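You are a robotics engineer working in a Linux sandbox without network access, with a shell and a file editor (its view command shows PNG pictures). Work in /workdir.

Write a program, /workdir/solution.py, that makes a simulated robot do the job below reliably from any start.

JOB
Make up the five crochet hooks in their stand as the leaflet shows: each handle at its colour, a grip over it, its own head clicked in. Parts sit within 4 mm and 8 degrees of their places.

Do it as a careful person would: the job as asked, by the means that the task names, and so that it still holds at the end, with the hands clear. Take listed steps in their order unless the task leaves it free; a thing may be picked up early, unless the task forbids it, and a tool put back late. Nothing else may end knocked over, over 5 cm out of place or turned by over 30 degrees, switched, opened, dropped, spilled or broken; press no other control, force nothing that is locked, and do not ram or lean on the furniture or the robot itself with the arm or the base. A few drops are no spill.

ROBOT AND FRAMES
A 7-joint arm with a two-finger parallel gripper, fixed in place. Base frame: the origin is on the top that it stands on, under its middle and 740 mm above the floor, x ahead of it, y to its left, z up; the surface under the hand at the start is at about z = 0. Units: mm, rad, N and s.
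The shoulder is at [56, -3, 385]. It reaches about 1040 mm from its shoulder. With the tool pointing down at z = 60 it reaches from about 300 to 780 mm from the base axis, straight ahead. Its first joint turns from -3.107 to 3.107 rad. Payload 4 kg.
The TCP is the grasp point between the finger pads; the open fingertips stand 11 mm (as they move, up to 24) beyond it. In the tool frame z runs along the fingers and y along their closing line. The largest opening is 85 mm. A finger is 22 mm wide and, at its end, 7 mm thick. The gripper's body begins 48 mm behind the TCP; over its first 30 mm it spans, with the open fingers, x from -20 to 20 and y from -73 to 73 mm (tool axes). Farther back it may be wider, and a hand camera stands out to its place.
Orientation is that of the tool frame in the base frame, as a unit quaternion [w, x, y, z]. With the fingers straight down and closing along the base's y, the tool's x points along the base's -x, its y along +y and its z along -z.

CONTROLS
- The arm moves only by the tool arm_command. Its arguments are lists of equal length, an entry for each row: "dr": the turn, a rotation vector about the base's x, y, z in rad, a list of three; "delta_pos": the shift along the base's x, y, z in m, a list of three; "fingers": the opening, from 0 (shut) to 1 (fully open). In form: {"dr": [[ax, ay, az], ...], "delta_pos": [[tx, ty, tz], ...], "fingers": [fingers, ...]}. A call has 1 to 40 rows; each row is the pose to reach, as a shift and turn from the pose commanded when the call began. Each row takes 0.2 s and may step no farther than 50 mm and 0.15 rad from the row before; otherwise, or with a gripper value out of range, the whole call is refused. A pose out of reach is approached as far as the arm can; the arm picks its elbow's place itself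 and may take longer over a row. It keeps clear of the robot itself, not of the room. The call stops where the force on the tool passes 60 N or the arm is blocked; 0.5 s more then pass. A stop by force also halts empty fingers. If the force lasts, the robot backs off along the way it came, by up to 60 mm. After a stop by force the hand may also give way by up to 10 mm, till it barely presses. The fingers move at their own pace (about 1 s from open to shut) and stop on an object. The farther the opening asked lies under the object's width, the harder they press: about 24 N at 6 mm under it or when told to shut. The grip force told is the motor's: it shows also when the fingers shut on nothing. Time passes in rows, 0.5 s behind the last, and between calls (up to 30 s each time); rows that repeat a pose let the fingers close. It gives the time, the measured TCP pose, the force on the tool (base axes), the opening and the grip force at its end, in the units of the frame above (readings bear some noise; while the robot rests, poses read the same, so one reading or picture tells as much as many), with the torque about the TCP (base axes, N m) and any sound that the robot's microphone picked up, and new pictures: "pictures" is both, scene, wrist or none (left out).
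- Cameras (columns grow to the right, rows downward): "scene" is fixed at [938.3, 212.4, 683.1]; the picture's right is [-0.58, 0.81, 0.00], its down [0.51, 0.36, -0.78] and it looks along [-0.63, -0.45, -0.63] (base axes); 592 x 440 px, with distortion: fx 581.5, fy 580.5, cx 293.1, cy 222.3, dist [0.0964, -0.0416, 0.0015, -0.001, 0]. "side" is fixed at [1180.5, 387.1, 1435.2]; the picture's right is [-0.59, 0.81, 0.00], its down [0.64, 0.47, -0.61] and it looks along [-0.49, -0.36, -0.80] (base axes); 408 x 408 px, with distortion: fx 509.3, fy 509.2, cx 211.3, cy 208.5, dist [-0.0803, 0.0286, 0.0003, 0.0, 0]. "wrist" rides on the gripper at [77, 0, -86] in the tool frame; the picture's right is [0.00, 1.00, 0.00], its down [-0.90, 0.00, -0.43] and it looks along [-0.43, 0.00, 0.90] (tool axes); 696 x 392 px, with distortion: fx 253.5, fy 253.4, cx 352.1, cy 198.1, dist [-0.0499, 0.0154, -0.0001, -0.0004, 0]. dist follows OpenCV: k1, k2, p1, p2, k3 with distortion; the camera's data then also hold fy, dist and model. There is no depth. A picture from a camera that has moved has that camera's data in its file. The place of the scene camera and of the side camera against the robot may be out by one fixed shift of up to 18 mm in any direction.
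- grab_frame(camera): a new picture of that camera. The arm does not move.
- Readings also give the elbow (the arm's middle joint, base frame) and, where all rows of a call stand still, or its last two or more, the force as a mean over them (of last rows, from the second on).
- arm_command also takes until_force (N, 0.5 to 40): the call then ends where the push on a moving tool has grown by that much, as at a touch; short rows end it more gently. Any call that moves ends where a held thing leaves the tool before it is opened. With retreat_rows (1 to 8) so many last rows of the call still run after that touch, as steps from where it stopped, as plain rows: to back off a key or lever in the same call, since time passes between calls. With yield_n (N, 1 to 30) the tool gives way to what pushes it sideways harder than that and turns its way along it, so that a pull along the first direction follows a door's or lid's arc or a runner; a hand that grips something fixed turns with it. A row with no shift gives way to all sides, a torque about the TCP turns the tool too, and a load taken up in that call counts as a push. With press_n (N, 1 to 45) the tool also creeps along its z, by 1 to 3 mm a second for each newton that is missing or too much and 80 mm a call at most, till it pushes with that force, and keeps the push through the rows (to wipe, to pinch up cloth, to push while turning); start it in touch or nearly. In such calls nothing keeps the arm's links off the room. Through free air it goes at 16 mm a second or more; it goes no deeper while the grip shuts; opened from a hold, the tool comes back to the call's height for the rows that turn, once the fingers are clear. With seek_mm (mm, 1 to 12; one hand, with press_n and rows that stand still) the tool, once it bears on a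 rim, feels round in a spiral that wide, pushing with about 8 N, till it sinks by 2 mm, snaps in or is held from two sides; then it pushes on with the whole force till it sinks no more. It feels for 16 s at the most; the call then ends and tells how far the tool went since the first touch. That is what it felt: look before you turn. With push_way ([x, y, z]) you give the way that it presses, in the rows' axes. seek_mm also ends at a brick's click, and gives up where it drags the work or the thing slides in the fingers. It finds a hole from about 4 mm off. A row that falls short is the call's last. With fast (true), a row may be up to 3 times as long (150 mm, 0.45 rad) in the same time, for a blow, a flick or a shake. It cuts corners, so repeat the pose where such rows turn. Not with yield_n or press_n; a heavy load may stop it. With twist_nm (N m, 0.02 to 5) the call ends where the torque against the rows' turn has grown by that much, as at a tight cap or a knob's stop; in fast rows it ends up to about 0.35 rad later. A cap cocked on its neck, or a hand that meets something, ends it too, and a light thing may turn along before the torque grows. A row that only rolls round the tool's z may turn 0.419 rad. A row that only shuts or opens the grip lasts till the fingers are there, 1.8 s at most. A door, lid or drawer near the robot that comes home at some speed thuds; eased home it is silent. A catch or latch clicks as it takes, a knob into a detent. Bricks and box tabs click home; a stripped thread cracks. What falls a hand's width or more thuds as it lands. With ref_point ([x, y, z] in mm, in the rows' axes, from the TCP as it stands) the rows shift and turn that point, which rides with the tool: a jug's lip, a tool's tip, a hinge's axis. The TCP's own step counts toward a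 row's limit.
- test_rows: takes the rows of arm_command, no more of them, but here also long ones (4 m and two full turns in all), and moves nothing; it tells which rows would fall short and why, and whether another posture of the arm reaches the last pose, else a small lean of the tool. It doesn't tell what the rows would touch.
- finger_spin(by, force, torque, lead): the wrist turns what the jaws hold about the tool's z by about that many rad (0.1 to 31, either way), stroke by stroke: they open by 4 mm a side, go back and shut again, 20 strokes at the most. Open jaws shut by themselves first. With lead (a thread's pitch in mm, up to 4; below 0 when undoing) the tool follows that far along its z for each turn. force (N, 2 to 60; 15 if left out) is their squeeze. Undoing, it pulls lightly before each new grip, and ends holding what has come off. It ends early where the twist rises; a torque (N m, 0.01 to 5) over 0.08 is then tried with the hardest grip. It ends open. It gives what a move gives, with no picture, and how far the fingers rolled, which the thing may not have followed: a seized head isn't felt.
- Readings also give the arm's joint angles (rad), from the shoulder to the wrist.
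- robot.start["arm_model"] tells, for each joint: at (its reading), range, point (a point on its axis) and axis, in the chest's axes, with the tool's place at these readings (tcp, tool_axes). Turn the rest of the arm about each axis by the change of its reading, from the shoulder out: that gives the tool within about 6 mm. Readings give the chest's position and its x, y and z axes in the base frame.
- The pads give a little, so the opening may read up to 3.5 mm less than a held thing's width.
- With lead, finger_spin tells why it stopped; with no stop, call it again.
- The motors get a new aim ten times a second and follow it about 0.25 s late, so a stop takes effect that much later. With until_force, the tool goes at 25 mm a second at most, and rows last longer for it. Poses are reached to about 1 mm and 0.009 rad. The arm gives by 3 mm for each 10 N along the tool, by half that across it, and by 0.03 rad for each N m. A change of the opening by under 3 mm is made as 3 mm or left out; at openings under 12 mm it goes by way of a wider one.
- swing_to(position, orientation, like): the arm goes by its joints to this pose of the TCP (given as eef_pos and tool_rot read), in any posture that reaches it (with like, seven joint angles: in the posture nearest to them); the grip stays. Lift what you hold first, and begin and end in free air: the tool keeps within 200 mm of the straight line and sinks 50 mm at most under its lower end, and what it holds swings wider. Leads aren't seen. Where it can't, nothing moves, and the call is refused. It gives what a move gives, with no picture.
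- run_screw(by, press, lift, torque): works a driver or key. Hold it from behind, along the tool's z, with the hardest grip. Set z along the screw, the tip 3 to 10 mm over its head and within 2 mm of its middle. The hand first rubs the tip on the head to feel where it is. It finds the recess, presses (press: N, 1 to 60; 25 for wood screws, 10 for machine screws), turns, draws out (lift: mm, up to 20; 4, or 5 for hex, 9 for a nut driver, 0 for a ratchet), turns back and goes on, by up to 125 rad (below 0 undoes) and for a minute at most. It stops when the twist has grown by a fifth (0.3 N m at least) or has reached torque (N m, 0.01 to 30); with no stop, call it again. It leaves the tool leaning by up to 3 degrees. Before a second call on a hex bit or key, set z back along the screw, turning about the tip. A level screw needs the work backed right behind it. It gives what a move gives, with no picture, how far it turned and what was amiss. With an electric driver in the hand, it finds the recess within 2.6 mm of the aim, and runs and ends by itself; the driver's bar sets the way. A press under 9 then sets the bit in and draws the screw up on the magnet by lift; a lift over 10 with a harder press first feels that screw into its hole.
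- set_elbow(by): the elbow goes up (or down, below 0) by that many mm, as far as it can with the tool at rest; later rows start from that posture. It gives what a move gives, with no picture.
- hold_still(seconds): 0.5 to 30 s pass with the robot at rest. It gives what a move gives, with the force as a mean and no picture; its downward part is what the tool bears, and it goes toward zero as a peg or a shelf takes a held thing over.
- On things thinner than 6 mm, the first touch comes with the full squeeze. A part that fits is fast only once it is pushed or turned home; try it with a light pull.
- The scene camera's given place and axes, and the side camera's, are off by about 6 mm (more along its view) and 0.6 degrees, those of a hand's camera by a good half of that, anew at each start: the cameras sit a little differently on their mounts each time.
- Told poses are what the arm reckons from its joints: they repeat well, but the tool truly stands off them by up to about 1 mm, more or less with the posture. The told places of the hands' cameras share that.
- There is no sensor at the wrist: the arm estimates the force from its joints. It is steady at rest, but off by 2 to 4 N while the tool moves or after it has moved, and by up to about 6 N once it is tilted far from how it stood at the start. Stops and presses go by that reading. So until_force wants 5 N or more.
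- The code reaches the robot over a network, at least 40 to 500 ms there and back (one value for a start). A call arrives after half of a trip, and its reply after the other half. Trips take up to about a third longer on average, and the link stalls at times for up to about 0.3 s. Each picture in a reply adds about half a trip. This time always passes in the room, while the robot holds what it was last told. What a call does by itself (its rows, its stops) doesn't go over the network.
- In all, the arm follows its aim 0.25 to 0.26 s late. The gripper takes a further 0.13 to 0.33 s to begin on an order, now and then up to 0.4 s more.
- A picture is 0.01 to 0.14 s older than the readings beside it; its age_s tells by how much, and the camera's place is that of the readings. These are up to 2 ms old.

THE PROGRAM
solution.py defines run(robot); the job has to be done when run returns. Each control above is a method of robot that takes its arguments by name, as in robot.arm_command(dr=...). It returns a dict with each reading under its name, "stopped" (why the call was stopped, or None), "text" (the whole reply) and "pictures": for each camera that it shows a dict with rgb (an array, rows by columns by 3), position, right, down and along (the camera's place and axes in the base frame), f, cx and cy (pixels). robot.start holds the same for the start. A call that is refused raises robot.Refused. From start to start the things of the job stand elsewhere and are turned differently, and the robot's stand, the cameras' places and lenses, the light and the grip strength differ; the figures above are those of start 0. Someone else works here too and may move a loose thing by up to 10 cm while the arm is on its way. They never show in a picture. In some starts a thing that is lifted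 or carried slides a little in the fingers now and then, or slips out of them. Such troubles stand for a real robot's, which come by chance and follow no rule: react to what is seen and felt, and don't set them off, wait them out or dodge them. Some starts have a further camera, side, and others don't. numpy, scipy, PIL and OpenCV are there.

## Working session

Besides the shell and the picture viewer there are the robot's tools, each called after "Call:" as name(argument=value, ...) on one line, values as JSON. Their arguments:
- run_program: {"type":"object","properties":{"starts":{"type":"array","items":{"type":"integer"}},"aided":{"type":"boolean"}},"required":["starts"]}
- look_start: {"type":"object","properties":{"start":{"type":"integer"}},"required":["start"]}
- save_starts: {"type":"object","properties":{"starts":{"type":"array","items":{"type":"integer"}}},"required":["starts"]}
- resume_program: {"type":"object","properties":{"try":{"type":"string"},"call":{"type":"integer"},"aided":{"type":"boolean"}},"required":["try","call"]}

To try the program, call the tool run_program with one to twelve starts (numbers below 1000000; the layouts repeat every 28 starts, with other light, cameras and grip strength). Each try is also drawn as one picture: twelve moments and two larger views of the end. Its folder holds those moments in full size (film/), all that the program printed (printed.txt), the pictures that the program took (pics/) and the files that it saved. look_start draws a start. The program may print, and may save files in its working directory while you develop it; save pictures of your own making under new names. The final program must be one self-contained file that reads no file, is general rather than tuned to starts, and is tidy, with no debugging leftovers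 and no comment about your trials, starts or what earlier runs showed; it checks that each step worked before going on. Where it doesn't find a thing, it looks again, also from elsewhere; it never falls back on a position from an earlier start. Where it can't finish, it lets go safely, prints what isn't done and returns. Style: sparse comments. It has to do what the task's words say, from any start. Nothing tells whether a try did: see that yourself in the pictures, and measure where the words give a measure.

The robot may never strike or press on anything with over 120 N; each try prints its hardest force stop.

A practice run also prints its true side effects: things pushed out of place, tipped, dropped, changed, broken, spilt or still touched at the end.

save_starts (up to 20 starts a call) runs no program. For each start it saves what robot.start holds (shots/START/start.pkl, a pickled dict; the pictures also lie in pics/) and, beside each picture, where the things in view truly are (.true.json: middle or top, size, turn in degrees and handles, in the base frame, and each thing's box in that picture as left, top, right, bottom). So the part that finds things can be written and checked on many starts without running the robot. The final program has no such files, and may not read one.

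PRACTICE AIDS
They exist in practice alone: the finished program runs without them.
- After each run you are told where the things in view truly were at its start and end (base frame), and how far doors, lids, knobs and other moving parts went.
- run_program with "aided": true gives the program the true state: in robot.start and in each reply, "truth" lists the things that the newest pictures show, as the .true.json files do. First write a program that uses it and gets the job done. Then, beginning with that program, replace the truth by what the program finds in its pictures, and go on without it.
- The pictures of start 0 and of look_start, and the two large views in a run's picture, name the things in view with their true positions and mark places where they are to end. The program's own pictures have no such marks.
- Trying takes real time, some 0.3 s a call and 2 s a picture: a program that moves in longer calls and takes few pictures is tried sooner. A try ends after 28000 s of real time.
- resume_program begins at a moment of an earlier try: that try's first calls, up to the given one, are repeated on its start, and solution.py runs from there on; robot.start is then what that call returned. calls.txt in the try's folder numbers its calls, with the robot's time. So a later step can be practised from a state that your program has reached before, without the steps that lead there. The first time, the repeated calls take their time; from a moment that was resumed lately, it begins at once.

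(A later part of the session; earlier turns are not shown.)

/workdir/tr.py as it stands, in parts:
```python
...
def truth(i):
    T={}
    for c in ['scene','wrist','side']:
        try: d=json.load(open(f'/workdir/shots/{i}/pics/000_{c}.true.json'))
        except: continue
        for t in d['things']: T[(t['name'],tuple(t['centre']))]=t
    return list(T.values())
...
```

Call:
run_program(starts=[107,108,109,110,111,112,113,114,115,116,117,118])

```text
start 107: the program ran to its end; ended at 732 s after 348 calls; force stops 0; side effects: none; picture: runs/041_start107/film.png
truly, at the start (base frame, mm): hook stand middle [443.0, -193.0, 17.0], turned 164.0 degrees; green hook handle middle [569.0, -28.0, 49.0], turned 177.0 degrees; rubber grip middle [619.0, -112.0, 20.0], turned 105.0 degrees; red hook handle middle [469.0, -23.0, 49.0], turned 177.0 degrees; rubber grip middle [639.0, -177.0, 20.0], turned 146.0 degrees; blue hook handle middle [669.0, -32.0, 49.0], turned 177.0 degrees; rubber grip middle [213.0, -252.0, 20.0], turned 133.0 degrees; purple hook handle middle [519.0, -25.0, 49.0], turned 177.0 degrees; rubber grip middle [227.0, -185.0, 20.0], turned -12.0 degrees; yellow hook handle middle [619.0, -30.0, 49.0], turned 177.0 degrees; rubber grip middle [175.0, -314.0, 20.0], turned -124.0 degrees; green hook head middle [248.0, -29.0, 44.0], turned -170.0 degrees; red hook head middle [395.0, -3.0, 44.0], turned -170.0 degrees; blue hook head middle [199.0, -38.0, 44.0], turned -170.0 degrees; purple hook head middle [346.0, -12.0, 44.0], turned -170.0 degrees; yellow hook head middle [297.0, -20.0, 44.0], turned -170.0 degrees
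truly, at the end (base frame, mm): hook stand middle [443.0, -193.0, 17.0], turned 164.0 degrees; green hook handle middle [543.0, -222.0, 55.0], turned 177.0 degrees; rubber grip middle [543.0, -222.0, 78.0], turned 106.0 degrees; red hook handle middle [493.0, -207.0, 55.0], turned 177.0 degrees; rubber grip middle [494.0, -207.0, 78.0], turned 145.0 degrees; blue hook handle middle [443.0, -193.0, 55.0], turned 178.0 degrees; rubber grip middle [393.0, -178.0, 78.0], turned 132.0 degrees; purple hook handle middle [393.0, -178.0, 55.0], turned 162.0 degrees; rubber grip middle [443.0, -192.0, 78.0], turned 20.0 degrees; yellow hook handle middle [343.0, -163.0, 55.0], turned 147.0 degrees; rubber grip middle [344.0, -163.0, 78.0], turned -71.0 degrees; green hook head middle [543.0, -222.0, 120.0], turned -177.0 degrees; red hook head middle [493.0, -207.0, 120.0], turned -178.0 degrees; blue hook head middle [443.0, -193.0, 120.0], turned 101.0 degrees; purple hook head middle [394.0, -178.0, 120.0], turned -170.0 degrees; yellow hook head middle [343.0, -163.0, 120.0], turned -178.0 degrees

start 108: the program ran to its end; ended at 669 s after 350 calls; force stops 0; side effects: none; picture: runs/041_start108/film.png
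truly, at the start (base frame, mm): hook stand middle [249.0, -436.0, 17.0], turned 132.0 degrees; green hook handle middle [468.0, -431.0, 49.0], turned 150.0 degrees; rubber grip middle [387.0, -618.0, 20.0], turned -47.0 degrees; red hook handle middle [381.0, -381.0, 49.0], turned 150.0 degrees; rubber grip middle [451.0, -549.0, 20.0], turned 36.0 degrees; blue hook handle middle [554.0, -481.0, 49.0], turned 150.0 degrees; rubber grip middle [47.0, -395.0, 20.0], turned 34.0 degrees; purple hook handle middle [424.0, -406.0, 49.0], turned 150.0 degrees; rubber grip middle [69.0, -316.0, 20.0], turned 53.0 degrees; yellow hook handle middle [511.0, -456.0, 49.0], turned 150.0 degrees; rubber grip middle [139.0, -171.0, 20.0], turned 105.0 degrees; green hook head middle [241.0, -192.0, 44.0], turned 136.0 degrees; red hook head middle [350.0, -296.0, 44.0], turned 136.0 degrees; blue hook head middle [205.0, -157.0, 44.0], turned 136.0 degrees; purple hook head middle [314.0, -261.0, 44.0], turned 136.0 degrees; yellow hook head middle [278.0, -227.0, 44.0], turned 136.0 degrees
truly, at the end (base frame, mm): hook stand middle [249.0, -436.0, 17.0], turned 132.0 degrees; green hook handle middle [318.0, -513.0, 55.0], turned 150.0 degrees; rubber grip middle [284.0, -474.0, 78.0], turned -25.0 degrees; red hook handle middle [284.0, -474.0, 55.0], turned 151.0 degrees; rubber grip middle [318.0, -512.0, 78.0], turned 37.0 degrees; blue hook handle middle [249.0, -435.0, 55.0], turned 150.0 degrees; rubber grip middle [180.0, -357.0, 78.0], turned 27.0 degrees; purple hook handle middle [214.0, -396.0, 55.0], turned 142.0 degrees; rubber grip middle [214.0, -396.0, 78.0], turned 76.0 degrees; yellow hook handle middle [180.0, -357.0, 55.0], turned 135.0 degrees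; rubber grip middle [249.0, -435.0, 78.0], turned 159.0 degrees; green hook head middle [318.0, -513.0, 120.0], turned 129.0 degrees; red hook head middle [284.0, -474.0, 120.0], turned 129.0 degrees; blue hook head middle [249.0, -435.0, 120.0], turned 129.0 degrees; purple hook head middle [214.0, -396.0, 120.0], turned 129.0 degrees; yellow hook head middle [180.0, -358.0, 120.0], turned 129.0 degrees

start 109: the program ran to its end; ended at 685 s after 344 calls; force stops 0; side effects: none; picture: runs/041_start109/film.png
truly, at the start (base frame, mm): hook stand middle [162.0, -562.0, 17.0], turned -46.0 degrees; green hook handle middle [405.0, -436.0, 49.0], turned 122.0 degrees; rubber grip middle [419.0, -609.0, 20.0], turned 91.0 degrees; red hook handle middle [353.0, -351.0, 49.0], turned 122.0 degrees; rubber grip middle [303.0, -691.0, 20.0], turned -77.0 degrees; blue hook handle middle [458.0, -521.0, 49.0], turned 122.0 degrees; rubber grip middle [-10.0, -436.0, 20.0], turned 84.0 degrees; purple hook handle middle [379.0, -393.0, 49.0], turned 122.0 degrees; rubber grip middle [6.0, -318.0, 20.0], turned -132.0 degrees; yellow hook handle middle [431.0, -478.0, 49.0], turned 122.0 degrees; rubber grip middle [-22.0, -364.0, 20.0], turned 144.0 degrees; green hook head middle [135.0, -237.0, 44.0], turned 113.0 degrees; red hook head middle [192.0, -376.0, 44.0], turned 113.0 degrees; blue hook head middle [115.0, -191.0, 44.0], turned 113.0 degrees; purple hook head middle [173.0, -329.0, 44.0], turned 113.0 degrees; yellow hook head middle [154.0, -283.0, 44.0], turned 113.0 degrees
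truly, at the end (base frame, mm): hook stand middle [162.0, -562.0, 17.0], turned -46.0 degrees; green hook handle middle [90.0, -487.0, 55.0], turned 123.0 degrees; rubber grip middle [233.0, -637.0, 78.0], turned 70.0 degrees; red hook handle middle [126.0, -524.0, 55.0], turned 122.0 degrees; rubber grip middle [198.0, -599.0, 78.0], turned -86.0 degrees; blue hook handle middle [162.0, -562.0, 55.0], turned 122.0 degrees; rubber grip middle [90.0, -486.0, 78.0], turned 106.0 degrees; purple hook handle middle [198.0, -600.0, 55.0], turned 106.0 degrees; rubber grip middle [162.0, -561.0, 78.0], turned -88.0 degrees; yellow hook handle middle [233.0, -637.0, 55.0], turned 84.0 degrees; rubber grip middle [126.0, -523.0, 78.0], turned 168.0 degrees; green hook head middle [90.0, -487.0, 120.0], turned 143.0 degrees; red hook head middle [126.0, -524.0, 120.0], turned 105.0 degrees; blue hook head middle [162.0, -562.0, 120.0], turned 143.0 degrees; purple hook head middle [198.0, -600.0, 120.0], turned 105.0 degrees; yellow hook head middle [233.0, -637.0, 120.0], turned -180.0 degrees

start 110: the program ran to its end; ended at 782 s after 378 calls; force stops 0; side effects: none; picture: runs/041_start110/film.png
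truly, at the start (base frame, mm): hook stand middle [214.0, -457.0, 17.0], turned 138.0 degrees; green hook handle middle [430.0, -458.0, 49.0], turned 147.0 degrees; rubber grip middle [408.0, -574.0, 20.0], turned -67.0 degrees; red hook handle middle [346.0, -404.0, 49.0], turned 147.0 degrees; rubber grip middle [259.0, -617.0, 20.0], turned 131.0 degrees; blue hook handle middle [514.0, -513.0, 49.0], turned 147.0 degrees; rubber grip middle [51.0, -367.0, 20.0], turned 123.0 degrees; purple hook handle middle [388.0, -431.0, 49.0], turned 147.0 degrees; rubber grip middle [-11.0, -321.0, 20.0], turned -31.0 degrees; yellow hook handle middle [472.0, -485.0, 49.0], turned 147.0 degrees; rubber grip middle [-28.0, -256.0, 20.0], turned 121.0 degrees; green hook head middle [118.0, -227.0, 44.0], turned 132.0 degrees; red hook head middle [219.0, -338.0, 44.0], turned 132.0 degrees; blue hook head middle [85.0, -190.0, 44.0], turned 132.0 degrees; purple hook head middle [185.0, -301.0, 44.0], turned 132.0 degrees; yellow hook head middle [152.0, -264.0, 44.0], turned 132.0 degrees
truly, at the end (base frame, mm): hook stand middle [214.0, -457.0, 17.0], turned 138.0 degrees; green hook handle middle [291.0, -527.0, 55.0], turned 147.0 degrees; rubber grip middle [253.0, -491.0, 78.0], turned -43.0 degrees; red hook handle middle [253.0, -491.0, 55.0], turned 147.0 degrees; rubber grip middle [292.0, -527.0, 78.0], turned 146.0 degrees; blue hook handle middle [214.0, -456.0, 55.0], turned 146.0 degrees; rubber grip middle [137.0, -387.0, 78.0], turned 121.0 degrees; purple hook handle middle [175.0, -422.0, 55.0], turned 148.0 degrees; rubber grip middle [214.0, -456.0, 78.0], turned -33.0 degrees; yellow hook handle middle [136.0, -387.0, 55.0], turned 139.0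 degrees; rubber grip middle [175.0, -422.0, 78.0], turned -179.0 degrees; green hook head middle [291.0, -527.0, 120.0], turned 140.0 degrees; red hook head middle [253.0, -491.0, 120.0], turned 132.0 degrees; blue hook head middle [214.0, -457.0, 120.0], turned 170.0 degrees; purple hook head middle [175.0, -422.0, 120.0], turned 125.0 degrees; yellow hook head middle [137.0, -387.0, 120.0], turned 155.0 degrees
Looking round again: a grip is no longer where it was.

start 111: the program ran to its end; ended at 715 s after 343 calls; force stops 0; side effects: none; picture: runs/041_start111/film.png
truly, at the start (base frame, mm): hook stand middle [403.0, -294.0, 17.0], turned -165.0 degrees; green hook handle middle [457.0, -78.0, 49.0], turned -177.0 degrees; rubber grip middle [597.0, -185.0, 20.0], turned 165.0 degrees; red hook handle middle [358.0, -84.0, 49.0], turned -177.0 degrees; rubber grip middle [613.0, -272.0, 20.0], turned -33.0 degrees; blue hook handle middle [557.0, -73.0, 49.0], turned -177.0 degrees; rubber grip middle [189.0, -387.0, 20.0], turned 29.0 degrees; purple hook handle middle [408.0, -81.0, 49.0], turned -177.0 degrees; rubber grip middle [133.0, -332.0, 20.0], turned -152.0 degrees; yellow hook handle middle [507.0, -76.0, 49.0], turned -177.0 degrees; rubber grip middle [65.0, -183.0, 20.0], turned 163.0 degrees; green hook head middle [240.0, -175.0, 44.0], turned -180.0 degrees; red hook head middle [390.0, -174.0, 44.0], turned -180.0 degrees; blue hook head middle [190.0, -175.0, 44.0], turned -180.0 degrees; purple hook head middle [340.0, -175.0, 44.0], turned -180.0 degrees; yellow hook head middle [290.0, -175.0, 44.0], turned -180.0 degrees
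truly, at the end (base frame, mm): hook stand middle [403.0, -294.0, 17.0], turned -165.0 degrees; green hook handle middle [503.0, -267.0, 55.0], turned -177.0 degrees; rubber grip middle [503.0, -268.0, 78.0], turned 166.0 degrees; red hook handle middle [453.0, -281.0, 55.0], turned -156.0 degrees; rubber grip middle [452.0, -281.0, 78.0], turned -34.0 degrees; blue hook handle middle [402.0, -295.0, 55.0], turned -178.0 degrees; rubber grip middle [302.0, -321.0, 78.0], turned 42.0 degrees; purple hook handle middle [352.0, -308.0, 55.0], turned -170.0 degrees; rubber grip middle [352.0, -308.0, 78.0], turned -121.0 degrees; yellow hook handle middle [302.0, -321.0, 55.0], turned 169.0 degrees; rubber grip middle [402.0, -295.0, 78.0], turned 176.0 degrees; green hook head middle [503.0, -267.0, 120.0], turned -165.0 degrees; red hook head middle [453.0, -281.0, 120.0], turned -180.0 degrees; blue hook head middle [402.0, -294.0, 120.0], turned 157.0 degrees; purple hook head middle [352.0, -308.0, 120.0], turned -180.0 degrees; yellow hook head middle [302.0, -321.0, 120.0], turned 120.0 degrees

start 112: the program ran to its end; ended at 742 s after 373 calls; force stops 0; side effects: none; picture: runs/041_start112/film.png
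truly, at the start (base frame, mm): hook stand middle [387.0, -309.0, 17.0], turned -177.0 degrees; green hook handle middle [531.0, -174.0, 49.0], turned -173.0 degrees; rubber grip middle [699.0, -252.0, 20.0], turned -168.0 degrees; red hook handle middle [432.0, -186.0, 49.0], turned -173.0 degrees; rubber grip middle [566.0, -269.0, 20.0], turned 18.0 degrees; blue hook handle middle [630.0, -163.0, 49.0], turned -173.0 degrees; rubber grip middle [185.0, -332.0, 20.0], turned 68.0 degrees; purple hook handle middle [481.0, -180.0, 49.0], turned -173.0 degrees; rubber grip middle [133.0, -269.0, 20.0], turned 156.0 degrees; yellow hook handle middle [581.0, -169.0, 49.0], turned -173.0 degrees; rubber grip middle [155.0, -375.0, 20.0], turned 159.0 degrees; green hook head middle [201.0, -131.0, 44.0], turned 162.0 degrees; red hook head middle [344.0, -177.0, 44.0], turned 162.0 degrees; blue hook head middle [153.0, -116.0, 44.0], turned 162.0 degrees; purple hook head middle [296.0, -162.0, 44.0], turned 162.0 degrees; yellow hook head middle [249.0, -146.0, 44.0], turned 162.0 degrees
truly, at the end (base frame, mm): hook stand middle [387.0, -309.0, 17.0], turned -177.0 degrees; green hook handle middle [491.0, -304.0, 55.0], turned -174.0 degrees; rubber grip middle [439.0, -305.0, 78.0], turned -168.0 degrees; red hook handle middle [439.0, -306.0, 55.0], turned -174.0 degrees; rubber grip middle [491.0, -304.0, 78.0], turned 18.0 degrees; blue hook handle middle [387.0, -309.0, 55.0], turned -174.0 degrees; rubber grip middle [283.0, -314.0, 78.0], turned 62.0 degrees; purple hook handle middle [335.0, -312.0, 55.0], turned 180.0 degrees; rubber grip middle [334.0, -311.0, 78.0], turned 178.0 degrees; yellow hook handle middle [283.0, -314.0, 55.0], turned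 179.0 degrees; rubber grip middle [387.0, -309.0, 78.0], turned 174.0 degrees; green hook head middle [491.0, -303.0, 120.0], turned 169.0 degrees; red hook head middle [439.0, -306.0, 120.0], turned 155.0 degrees; blue hook head middle [387.0, -309.0, 120.0], turned 125.0 degrees; purple hook head middle [335.0, -312.0, 120.0], turned 162.0 degrees; yellow hook head middle [283.0, -314.0, 120.0], turned -160.0 degrees
Looking round again: a grip is not in the hand.

start 113: the program ran to its end; ended at 668 s after 345 calls; force stops 0; side effects: none; picture: runs/041_start113/film.png
truly, at the start (base frame, mm): hook stand middle [224.0, -498.0, 17.0], turned 144.0 degrees; green hook handle middle [438.0, -463.0, 49.0], turned 117.0 degrees; rubber grip middle [417.0, -665.0, 20.0], turned -160.0 degrees; red hook handle middle [393.0, -374.0, 49.0], turned 117.0 degrees; rubber grip middle [348.0, -617.0, 20.0], turned 135.0 degrees; blue hook handle middle [484.0, -552.0, 49.0], turned 117.0 degrees; rubber grip middle [39.0, -408.0, 20.0], turned 44.0 degrees; purple hook handle middle [416.0, -418.0, 49.0], turned 117.0 degrees; rubber grip middle [112.0, -365.0, 20.0], turned 137.0 degrees; yellow hook handle middle [461.0, -507.0, 49.0], turned 117.0 degrees; rubber grip middle [73.0, -307.0, 20.0], turned -75.0 degrees; green hook head middle [239.0, -212.0, 44.0], turned 115.0 degrees; red hook head middle [303.0, -347.0, 44.0], turned 115.0 degrees; blue hook head middle [218.0, -167.0, 44.0], turned 115.0 degrees; purple hook head middle [282.0, -302.0, 44.0], turned 115.0 degrees; yellow hook head middle [261.0, -257.0, 44.0], turned 115.0 degrees
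truly, at the end (base frame, mm): hook stand middle [224.0, -498.0, 17.0], turned 144.0 degrees; green hook handle middle [309.0, -559.0, 55.0], turned 117.0 degrees; rubber grip middle [267.0, -528.0, 78.0], turned -143.0 degrees; red hook handle middle [267.0, -528.0, 55.0], turned 116.0 degrees; rubber grip middle [309.0, -558.0, 78.0], turned 136.0 degrees; blue hook handle middle [224.0, -498.0, 55.0], turned 87.0 degrees; rubber grip middle [141.0, -436.0, 78.0], turned 69.0 degrees; purple hook handle middle [183.0, -467.0, 55.0], turned 116.0 degrees; rubber grip middle [183.0, -467.0, 78.0], turned 129.0 degrees; yellow hook handle middle [140.0, -436.0, 55.0], turned 118.0 degrees; rubber grip middle [224.0, -497.0, 78.0], turned -29.0 degrees; green hook head middle [309.0, -559.0, 120.0], turned 138.0 degrees; red hook head middle [267.0, -528.0, 120.0], turned 108.0 degrees; blue hook head middle [224.0, -498.0, 120.0], turned 123.0 degrees; purple hook head middle [182.0, -467.0, 120.0], turned 108.0 degrees; yellow hook head middle [140.0, -436.0, 120.0], turned 130.0 degrees

start 114: the program ran to its end; ended at 791 s after 352 calls; force stops 0; side effects: none; picture: runs/041_start114/film.png
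truly, at the start (base frame, mm): hook stand middle [125.0, -490.0, 17.0], turned 129.0 degrees; green hook handle middle [363.0, -487.0, 49.0], turned 147.0 degrees; rubber grip middle [196.0, -704.0, 20.0], turned 86.0 degrees; red hook handle middle [279.0, -433.0, 49.0], turned 147.0 degrees; rubber grip middle [234.0, -632.0, 20.0], turned -20.0 degrees; blue hook handle middle [447.0, -541.0, 49.0], turned 147.0 degrees; rubber grip middle [20.0, -338.0, 20.0], turned -161.0 degrees; purple hook handle middle [321.0, -460.0, 49.0], turned 147.0 degrees; rubber grip middle [-28.0, -281.0, 20.0], turned 102.0 degrees; yellow hook handle middle [405.0, -514.0, 49.0], turned 147.0 degrees; rubber grip middle [-69.0, -342.0, 20.0], turned 90.0 degrees; green hook head middle [67.0, -258.0, 44.0], turned 139.0 degrees; red hook head middle [181.0, -356.0, 44.0], turned 139.0 degrees; blue hook head middle [29.0, -226.0, 44.0], turned 139.0 degrees; purple hook head middle [143.0, -323.0, 44.0], turned 139.0 degrees; yellow hook head middle [105.0, -291.0, 44.0], turned 139.0 degrees
truly, at the end (base frame, mm): hook stand middle [125.0, -490.0, 17.0], turned 129.0 degrees; green hook handle middle [190.0, -570.0, 55.0], turned 140.0 degrees; rubber grip middle [157.0, -530.0, 78.0], turned 94.0 degrees; red hook handle middle [157.0, -530.0, 55.0], turned 149.0 degrees; rubber grip middle [190.0, -570.0, 78.0], turned -19.0 degrees; blue hook handle middle [125.0, -490.0, 55.0], turned 148.0 degrees; rubber grip middle [91.0, -449.0, 78.0], turned -132.0 degrees; purple hook handle middle [92.0, -449.0, 55.0], turned 139.0 degrees; rubber grip middle [124.0, -490.0, 78.0], turned 159.0 degrees; yellow hook handle middle [59.0, -409.0, 55.0], turned 124.0 degrees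; rubber grip middle [58.0, -409.0, 78.0], turned 127.0 degrees; green hook head middle [191.0, -570.0, 120.0], turned 141.0 degrees; red hook head middle [157.0, -530.0, 120.0], turned 139.0 degrees; blue hook head middle [125.0, -490.0, 120.0], turned -176.0 degrees; purple hook head middle [92.0, -449.0, 120.0], turned 123.0 degrees; yellow hook head middle [59.0, -409.0, 120.0], turned 170.0 degrees

start 115: the program ran to its end; ended at 757 s after 352 calls; force stops 0; side effects: none; picture: runs/041_start115/film.png
truly, at the start (base frame, mm): hook stand middle [420.0, -295.0, 17.0], turned -175.0 degrees; green hook handle middle [600.0, -133.0, 49.0], turned 155.0 degrees; rubber grip middle [788.0, -353.0, 20.0], turned 93.0 degrees; red hook handle middle [509.0, -91.0, 49.0], turned 155.0 degrees; rubber grip middle [605.0, -273.0, 20.0], turned -140.0 degrees; blue hook handle middle [691.0, -174.0, 49.0], turned 155.0 degrees; rubber grip middle [235.0, -286.0, 20.0], turned -104.0 degrees; purple hook handle middle [554.0, -112.0, 49.0], turned 155.0 degrees; rubber grip middle [219.0, -337.0, 20.0], turned -151.0 degrees; yellow hook handle middle [645.0, -153.0, 49.0], turned 155.0 degrees; rubber grip middle [166.0, -454.0, 20.0], turned 170.0 degrees; green hook head middle [248.0, -171.0, 44.0], turned -177.0 degrees; red hook head middle [398.0, -162.0, 44.0], turned -177.0 degrees; blue hook head middle [198.0, -174.0, 44.0], turned -177.0 degrees; purple hook head middle [348.0, -165.0, 44.0], turned -177.0 degrees; yellow hook head middle [298.0, -168.0, 44.0], turned -177.0 degrees
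truly, at the end (base frame, mm): hook stand middle [420.0, -295.0, 17.0], turned -175.0 degrees; green hook handle middle [523.0, -287.0, 55.0], turned 157.0 degrees; rubber grip middle [471.0, -291.0, 78.0], turned 137.0 degrees; red hook handle middle [471.0, -290.0, 55.0], turned 155.0 degrees; rubber grip middle [523.0, -287.0, 78.0], turned -146.0 degrees; blue hook handle middle [419.0, -295.0, 55.0], turned 155.0 degrees; rubber grip middle [368.0, -299.0, 78.0], turned -74.0 degrees; purple hook handle middle [368.0, -300.0, 55.0], turned 155.0 degrees; rubber grip middle [316.0, -304.0, 78.0], turned -150.0 degrees; yellow hook handle middle [316.0, -304.0, 55.0], turned 133.0 degrees; rubber grip middle [419.0, -295.0, 78.0], turned -152.0 degrees; green hook head middle [523.0, -287.0, 120.0], turned -169.0 degrees; red hook head middle [471.0, -290.0, 120.0], turned -177.0 degrees; blue hook head middle [419.0, -295.0, 120.0], turned -124.0 degrees; purple hook head middle [368.0, -299.0, 120.0], turned 176.0 degrees; yellow hook head middle [316.0, -304.0, 120.0], turned -139.0 degrees

start 116: the program ran to its end; ended at 825 s after 407 calls; force stops 0; side effects: none; picture: runs/041_start116/film.png
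truly, at the start (base frame, mm): hook stand middle [337.0, -353.0, 17.0], turned 165.0 degrees; green hook handle middle [487.0, -194.0, 49.0], turned 179.0 degrees; rubber grip middle [559.0, -373.0, 20.0], turned 66.0 degrees; red hook handle middle [387.0, -192.0, 49.0], turned 179.0 degrees; rubber grip middle [530.0, -297.0, 20.0], turned -96.0 degrees; blue hook handle middle [587.0, -196.0, 49.0], turned 179.0 degrees; rubber grip middle [140.0, -382.0, 20.0], turned 78.0 degrees; purple hook handle middle [437.0, -193.0, 49.0], turned 179.0 degrees; rubber grip middle [89.0, -416.0, 20.0], turned -27.0 degrees; yellow hook handle middle [537.0, -195.0, 49.0], turned 179.0 degrees; rubber grip middle [82.0, -286.0, 20.0], turned 149.0 degrees; green hook head middle [147.0, -216.0, 44.0], turned -172.0 degrees; red hook head middle [295.0, -194.0, 44.0], turned -172.0 degrees; blue hook head middle [97.0, -223.0, 44.0], turned -172.0 degrees; purple hook head middle [246.0, -201.0, 44.0], turned -172.0 degrees; yellow hook head middle [196.0, -209.0, 44.0], turned -172.0 degrees
truly, at the end (base frame, mm): hook stand middle [337.0, -353.0, 17.0], turned 165.0 degrees; green hook handle middle [438.0, -379.0, 55.0], turned -3.0 degrees; rubber grip middle [387.0, -366.0, 78.0], turned 68.0 degrees; red hook handle middle [387.0, -366.0, 55.0], turned 172.0 degrees; rubber grip middle [437.0, -379.0, 78.0], turned -104.0 degrees; blue hook handle middle [337.0, -353.0, 55.0], turned -180.0 degrees; rubber grip middle [287.0, -340.0, 78.0], turned 98.0 degrees; purple hook handle middle [287.0, -340.0, 55.0], turned 179.0 degrees; rubber grip middle [236.0, -327.0, 78.0], turned -4.0 degrees; yellow hook handle middle [236.0, -326.0, 55.0], turned 172.0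 degrees; rubber grip middle [337.0, -353.0, 78.0], turned -145.0 degrees; green hook head middle [438.0, -379.0, 120.0], turned -166.0 degrees; red hook head middle [387.0, -366.0, 120.0], turned -179.0 degrees; blue hook head middle [337.0, -353.0, 120.0], turned 165.0 degrees; purple hook head middle [287.0, -340.0, 120.0], turned -180.0 degrees; yellow hook head middle [236.0, -326.0, 120.0], turned -166.0 degrees
Looking round again: the green handle is not in the hand.

start 117: the program ran to its end; ended at 796 s after 364 calls; force stops 0; side effects: none; picture: runs/041_start117/film.png
truly, at the start (base frame, mm): hook stand middle [172.0, -453.0, 17.0], turned 142.0 degrees; green hook handle middle [367.0, -333.0, 49.0], turned 125.0 degrees; rubber grip middle [420.0, -691.0, 20.0], turned -171.0 degrees; red hook handle middle [310.0, -251.0, 49.0], turned 125.0 degrees; rubber grip middle [365.0, -529.0, 20.0], turned -55.0 degrees; blue hook handle middle [425.0, -415.0, 49.0], turned 125.0 degrees; rubber grip middle [76.0, -302.0, 20.0], turned 171.0 degrees; purple hook handle middle [339.0, -292.0, 49.0], turned 125.0 degrees; rubber grip middle [21.0, -324.0, 20.0], turned 147.0 degrees; yellow hook handle middle [396.0, -374.0, 49.0], turned 125.0 degrees; rubber grip middle [-28.0, -279.0, 20.0], turned 88.0 degrees; green hook head middle [135.0, -268.0, 44.0], turned 141.0 degrees; red hook head middle [251.0, -363.0, 44.0], turned 141.0 degrees; blue hook head middle [96.0, -237.0, 44.0], turned 141.0 degrees; purple hook head middle [212.0, -332.0, 44.0], turned 141.0 degrees; yellow hook head middle [174.0, -300.0, 44.0], turned 141.0 degrees
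truly, at the end (base frame, mm): hook stand middle [172.0, -453.0, 17.0], turned 142.0 degrees; green hook handle middle [254.0, -516.0, 55.0], turned 127.0 degrees; rubber grip middle [213.0, -483.0, 78.0], turned -130.0 degrees; red hook handle middle [213.0, -484.0, 55.0], turned 115.0 degrees; rubber grip middle [255.0, -515.0, 78.0], turned -54.0 degrees; blue hook handle middle [172.0, -452.0, 55.0], turned 125.0 degrees; rubber grip middle [172.0, -452.0, 78.0], turned -114.0 degrees; purple hook handle middle [131.0, -420.0, 55.0], turned 117.0 degrees; rubber grip middle [90.0, -389.0, 78.0], turned -174.0 degrees; yellow hook handle middle [90.0, -389.0, 55.0], turned 110.0 degrees; rubber grip middle [131.0, -420.0, 78.0], turned 148.0 degrees; green hook head middle [254.0, -516.0, 120.0], turned 148.0 degrees; red hook head middle [213.0, -484.0, 120.0], turned 133.0 degrees; blue hook head middle [172.0, -452.0, 120.0], turned -174.0 degrees; purple hook head middle [130.0, -421.0, 120.0], turned 133.0 degrees; yellow hook head middle [89.0, -389.0, 120.0], turned 171.0 degrees
Looking round again: a grip is no longer where it was.

start 118: the program ran to its end; ended at 2404 s after 691 calls; force stops 0; side effects: none; picture: runs/041_start118/film.png
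truly, at the start (base frame, mm): hook stand middle [737.0, 250.0, 17.0], turned -127.0 degrees; green hook handle middle [602.0, 398.0, 49.0], turned -132.0 degrees; rubber grip middle [824.0, 500.0, 20.0], turned 155.0 degrees; red hook handle middle [535.0, 324.0, 49.0], turned -132.0 degrees; rubber grip middle [922.0, 285.0, 20.0], turned 57.0 degrees; blue hook handle middle [669.0, 472.0, 49.0], turned -132.0 degrees; rubber grip middle [565.0, 125.0, 20.0], turned 0.0 degrees; purple hook handle middle [568.0, 361.0, 49.0], turned -132.0 degrees; rubber grip middle [650.0, 76.0, 20.0], turned -170.0 degrees; yellow hook handle middle [636.0, 435.0, 49.0], turned -132.0 degrees; rubber grip middle [570.0, 50.0, 20.0], turned -109.0 degrees; green hook head middle [506.0, 194.0, 44.0], turned -135.0 degrees; red hook head middle [612.0, 300.0, 44.0], turned -135.0 degrees; blue hook head middle [470.0, 159.0, 44.0], turned -135.0 degrees; purple hook head middle [576.0, 265.0, 44.0], turned -135.0 degrees; yellow hook head middle [541.0, 230.0, 44.0], turned -135.0 degrees
truly, at the end (base frame, mm): hook stand middle [738.0, 250.0, 17.0], turned -127.0 degrees; green hook handle middle [799.0, 333.0, 55.0], turned 124.0 degrees; rubber grip middle [824.0, 500.0, 20.0], turned 155.0 degrees; red hook handle middle [768.0, 291.0, 55.0], turned -162.0 degrees; rubber grip middle [799.0, 333.0, 78.0], turned -10.0 degrees; blue hook handle middle [738.0, 250.0, 55.0], turned -12.0 degrees; rubber grip middle [738.0, 251.0, 78.0], turned -14.0 degrees; purple hook handle middle [707.0, 208.0, 55.0], turned -132.0 degrees; rubber grip middle [706.0, 207.0, 78.0], turned -161.0 degrees; yellow hook handle middle [675.0, 166.0, 55.0], turned -139.0 degrees; rubber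 grip middle [675.0, 166.0, 78.0], turned -110.0 degrees; green hook head middle [506.0, 194.0, 44.0], turned -135.0 degrees; red hook head middle [612.0, 300.0, 44.0], turned -135.0 degrees; blue hook head middle [470.0, 159.0, 44.0], turned -135.0 degrees; purple hook head middle [576.0, 265.0, 44.0], turned -135.0 degrees; yellow hook head middle [541.0, 230.0, 44.0], turned -135.0 degrees
Looking round again: the blue handle is not in the hand.
Looking round again: a grip is nowhere to be seen.
Looking round again: a grip is no longer where it was.
Looking round again: a grip is nowhere to be seen.
Looking round again: a grip is no longer where it was.
Looking round again: a grip is nowhere to be seen.
Looking round again: a grip is nowhere to be seen.
Looking round again: a grip is no longer where it was.
Looking round again: a grip is nowhere to be seen.
Not done: the grip of the red hook.
Not done: the head of the green hook.
Not done: the head of the red hook.
Not done: the head of the blue hook.
Not done: the head of the purple hook.
Not done: the head of the yellow hook.
```

View /workdir/runs/041_start118/film.png

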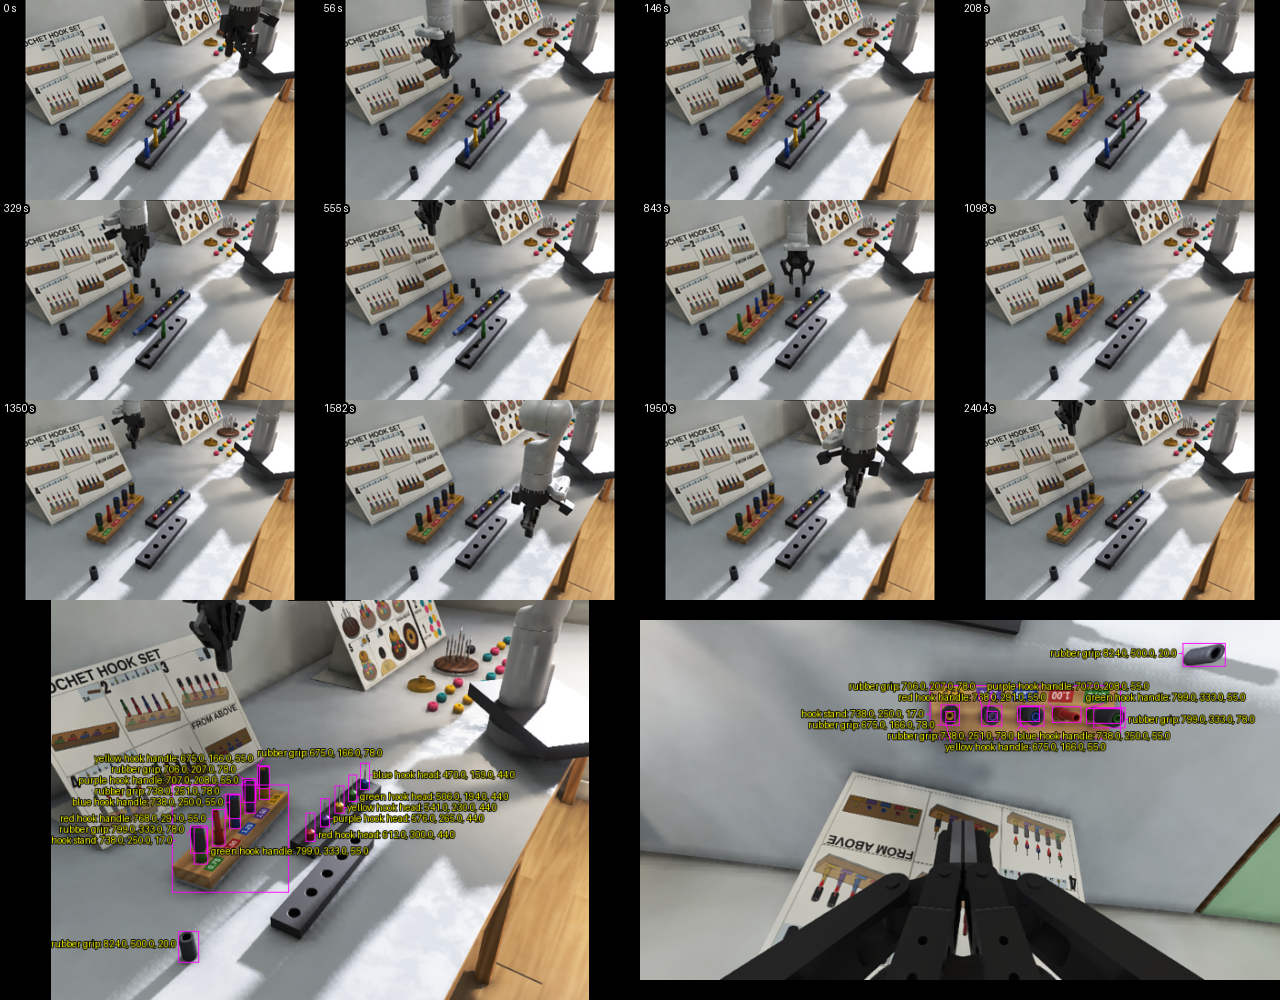

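```bash
cd /workdir && ls runs/041_start118/pics | wc -l; ls runs/041_start118/pics | head -20; ls shots | wc -l; ls shots | tr '\n' ' '; cat tr.py; cat sv.py vv.py
```

```text
448
000_scene.json
000_scene.png
000_side.json
000_side.png
000_wrist.json
000_wrist.png
006_wrist.json
006_wrist.png
008_wrist.json
008_wrist.png
014_wrist.json
014_wrist.png
016_wrist.json
016_wrist.png
019_wrist.json
019_wrist.png
022_wrist.json
022_wrist.png
025_wrist.json
025_wrist.png
148
0 1 10 1000 1001 1002 1003 1004 1005 1006 1007 1008 1009 1010 1011 1012 1013 1014 1015 1016 1017 1018 1019 1020 1021 1022 1023 1024 1025 1026 1027 1028 1029 1030 1031 1032 1033 1034 1035 1036 1037 1038 1039 1040 1041 1042 1043 1044 1045 1046 1047 1048 1049 1050 1051 1052 1053 1054 1055 1056 1057 1058 1059 1060 1061 1062 1063 1064 1065 1066 1067 1068 1069 1070 1071 1072 1073 1074 1075 1076 1077 1078 1079 1080 1081 1082 1083 1084 1085 1086 1087 1088 1089 1090 1091 1092 1093 1094 1095 1096 1097 1098 1099 11 1100 1101 1102 1103 1104 1105 1106 1107 1108 1109 1110 1111 1112 1113 1114 1115 1116 1117 1118 1119 12 13 14 15 16 17 18 19 2 20 21 22 23 24 25 26 27 3 4 5 6 7 8 9 import json,pickle,numpy as np
def truth(i):
    T={}
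    for c in ['scene','wrist','side']:
        try: d=json.load(open(f'/workdir/shots/{i}/pics/000_{c}.true.json'))
        except: continue
        for t in d['things']: T[(t['name'],tuple(t['centre']))]=t
    return list(T.values())
def start(i): return pickle.load(open(f'/workdir/shots/{i}/start.pkl','rb'))
"""sv.py RUN:VIEW ... : crops of the held part with its assumed outline"""
import sys,pickle,numpy as np,cv2,mk
from PIL import Image
A=mk.load(); ims=[]
for a in sys.argv[1:]:
    r,n=a.split(':'); v=pickle.load(open(f'runs/{r}/view{int(n):03d}.pkl','rb'))
    view=A.View(v['pic'],v['fix'],v['gap']); part=A.Part(*v['held']).moved(*view.tool())
    c=view.project(part.middle); s=4; hx,hy=40,70
    x0,y0=int(c[0])-hx,int(c[1])-hy
    im=cv2.copyMakeBorder(np.asarray(v['pic']['rgb'],np.uint8),100,100,100,100,cv2.BORDER_CONSTANT)[y0+100:y0+100+2*hy,x0+100:x0+100+2*hx]
    im=(255*(im/255)**0.7).astype(np.uint8)
    im=cv2.resize(im,None,fx=s,fy=s,interpolation=cv2.INTER_CUBIC)
    for h,rad in part.profile:
        t=np.linspace(0,2*np.pi,16,endpoint=False)
        for p in view.project(part.point(h)+rad*(np.cos(t)[:,None]*part.frame[:,0]+np.sin(t)[:,None]*part.frame[:,1])):
            q=(p-(x0,y0)+0.5)*s-0.5; cv2.circle(im,tuple(np.round(q*16).astype(int).tolist()),14,(0,255,255),-1,cv2.LINE_AA,4)
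    cv2.putText(im,a[-3:],(4,16),0,0.6,(255,0,255),2); ims.append(im)
while len(ims)%4: ims.append(0*ims[0])
Image.fromarray(np.vstack([np.hstack(ims[i:i+4]) for i in range(0,len(ims),4)])).save('v/m.png')
import sys,pickle,numpy as np
from PIL import Image
ims=[]
for a in sys.argv[1:]:
    r,n=a.split(':'); v=pickle.load(open(f'runs/{r}/view{int(n):03d}.pkl','rb'))
    ims.append(np.asarray(v['pic']['rgb'],np.uint8))
while len(ims)%2: ims.append(0*ims[0])
Image.fromarray(np.vstack([np.hstack(ims[i:i+2]) for i in range(0,len(ims),2)])).save('v/m.png')
```

```bash
cd /workdir && python3 - <<'E'
import tr,os,numpy as np
r=[]
for i in sorted(map(int,os.listdir('shots'))):
    T=tr.truth(i); st=[t for t in T if t['name']=='hook stand']
    if st: r.append((round(np.hypot(*st[0]['centre'][:2])),i,round(max(np.hypot(*t['centre'][:2]) for t in T))))
print(sorted(r)[-12:], sorted(r)[:5])
E
cat runs/041_start118/pics/006_wrist.json; sed -n 1,40p runs/041_start118/calls.txt | cut -c1-200
```

```text
[(594, 1075, 798), (594, 1103, 798), (736, 8, 1022), (736, 1016, 1022), (736, 1044, 1022), (736, 1072, 1022), (736, 1100, 1022), (778, 6, 965), (778, 1014, 965), (778, 1042, 965), (778, 1070, 965), (778, 1098, 965)] [(483, 23, 670), (483, 1003, 670), (483, 1031, 670), (483, 1059, 670), (483, 1087, 670)]
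{"position": [766.7, 176.5, 396.7], "right": [-0.5759, -0.8175, 0.0026], "down": [-0.7365, 0.5201, 0.4324], "along": [-0.355, 0.2471, -0.9016], "f": 253.5, "cx": 352.1, "cy": 198.1, "fy": 253.4, "dist": [-0.0499, 0.0154, -0.0001, -0.0004, 0], "model": "radial", "age_s": 0.036}1 0.9 s arm_command
2 14.2 s swing_to
3 19.6 s swing_to
4 21.0 s arm_command
5 23.5 s swing_to
6 25.6 s arm_command
7 31.5 s swing_to
8 37.3 s swing_to
9 38.6 s arm_command
10 41.7 s swing_to
11 43.0 s arm_command
12 45.5 s swing_to
13 46.9 s arm_command
14 49.2 s swing_to
15 50.5 s arm_command
16 56.1 s swing_to
17 57.4 s arm_command
18 62.9 s swing_to
19 64.2 s arm_command
20 65.7 s swing_to
21 67.0 s arm_command
22 84.5 s arm_command
23 85.7 s arm_command
24 94.8 s swing_to
25 96.1 s arm_command
26 97.5 s arm_command
27 107.5 s swing_to
28 108.8 s arm_command
29 122.9 s swing_to
30 123.2 s test_rows
31 125.1 s arm_command
32 129.7 s arm_command
33 132.5 s arm_command
34 134.0 s arm_command
35 135.3 s arm_command
36 136.8 s arm_command
37 138.2 s arm_command
38 140.2 s swing_to
39 141.5 s arm_command
40 145.5 s arm_command
```

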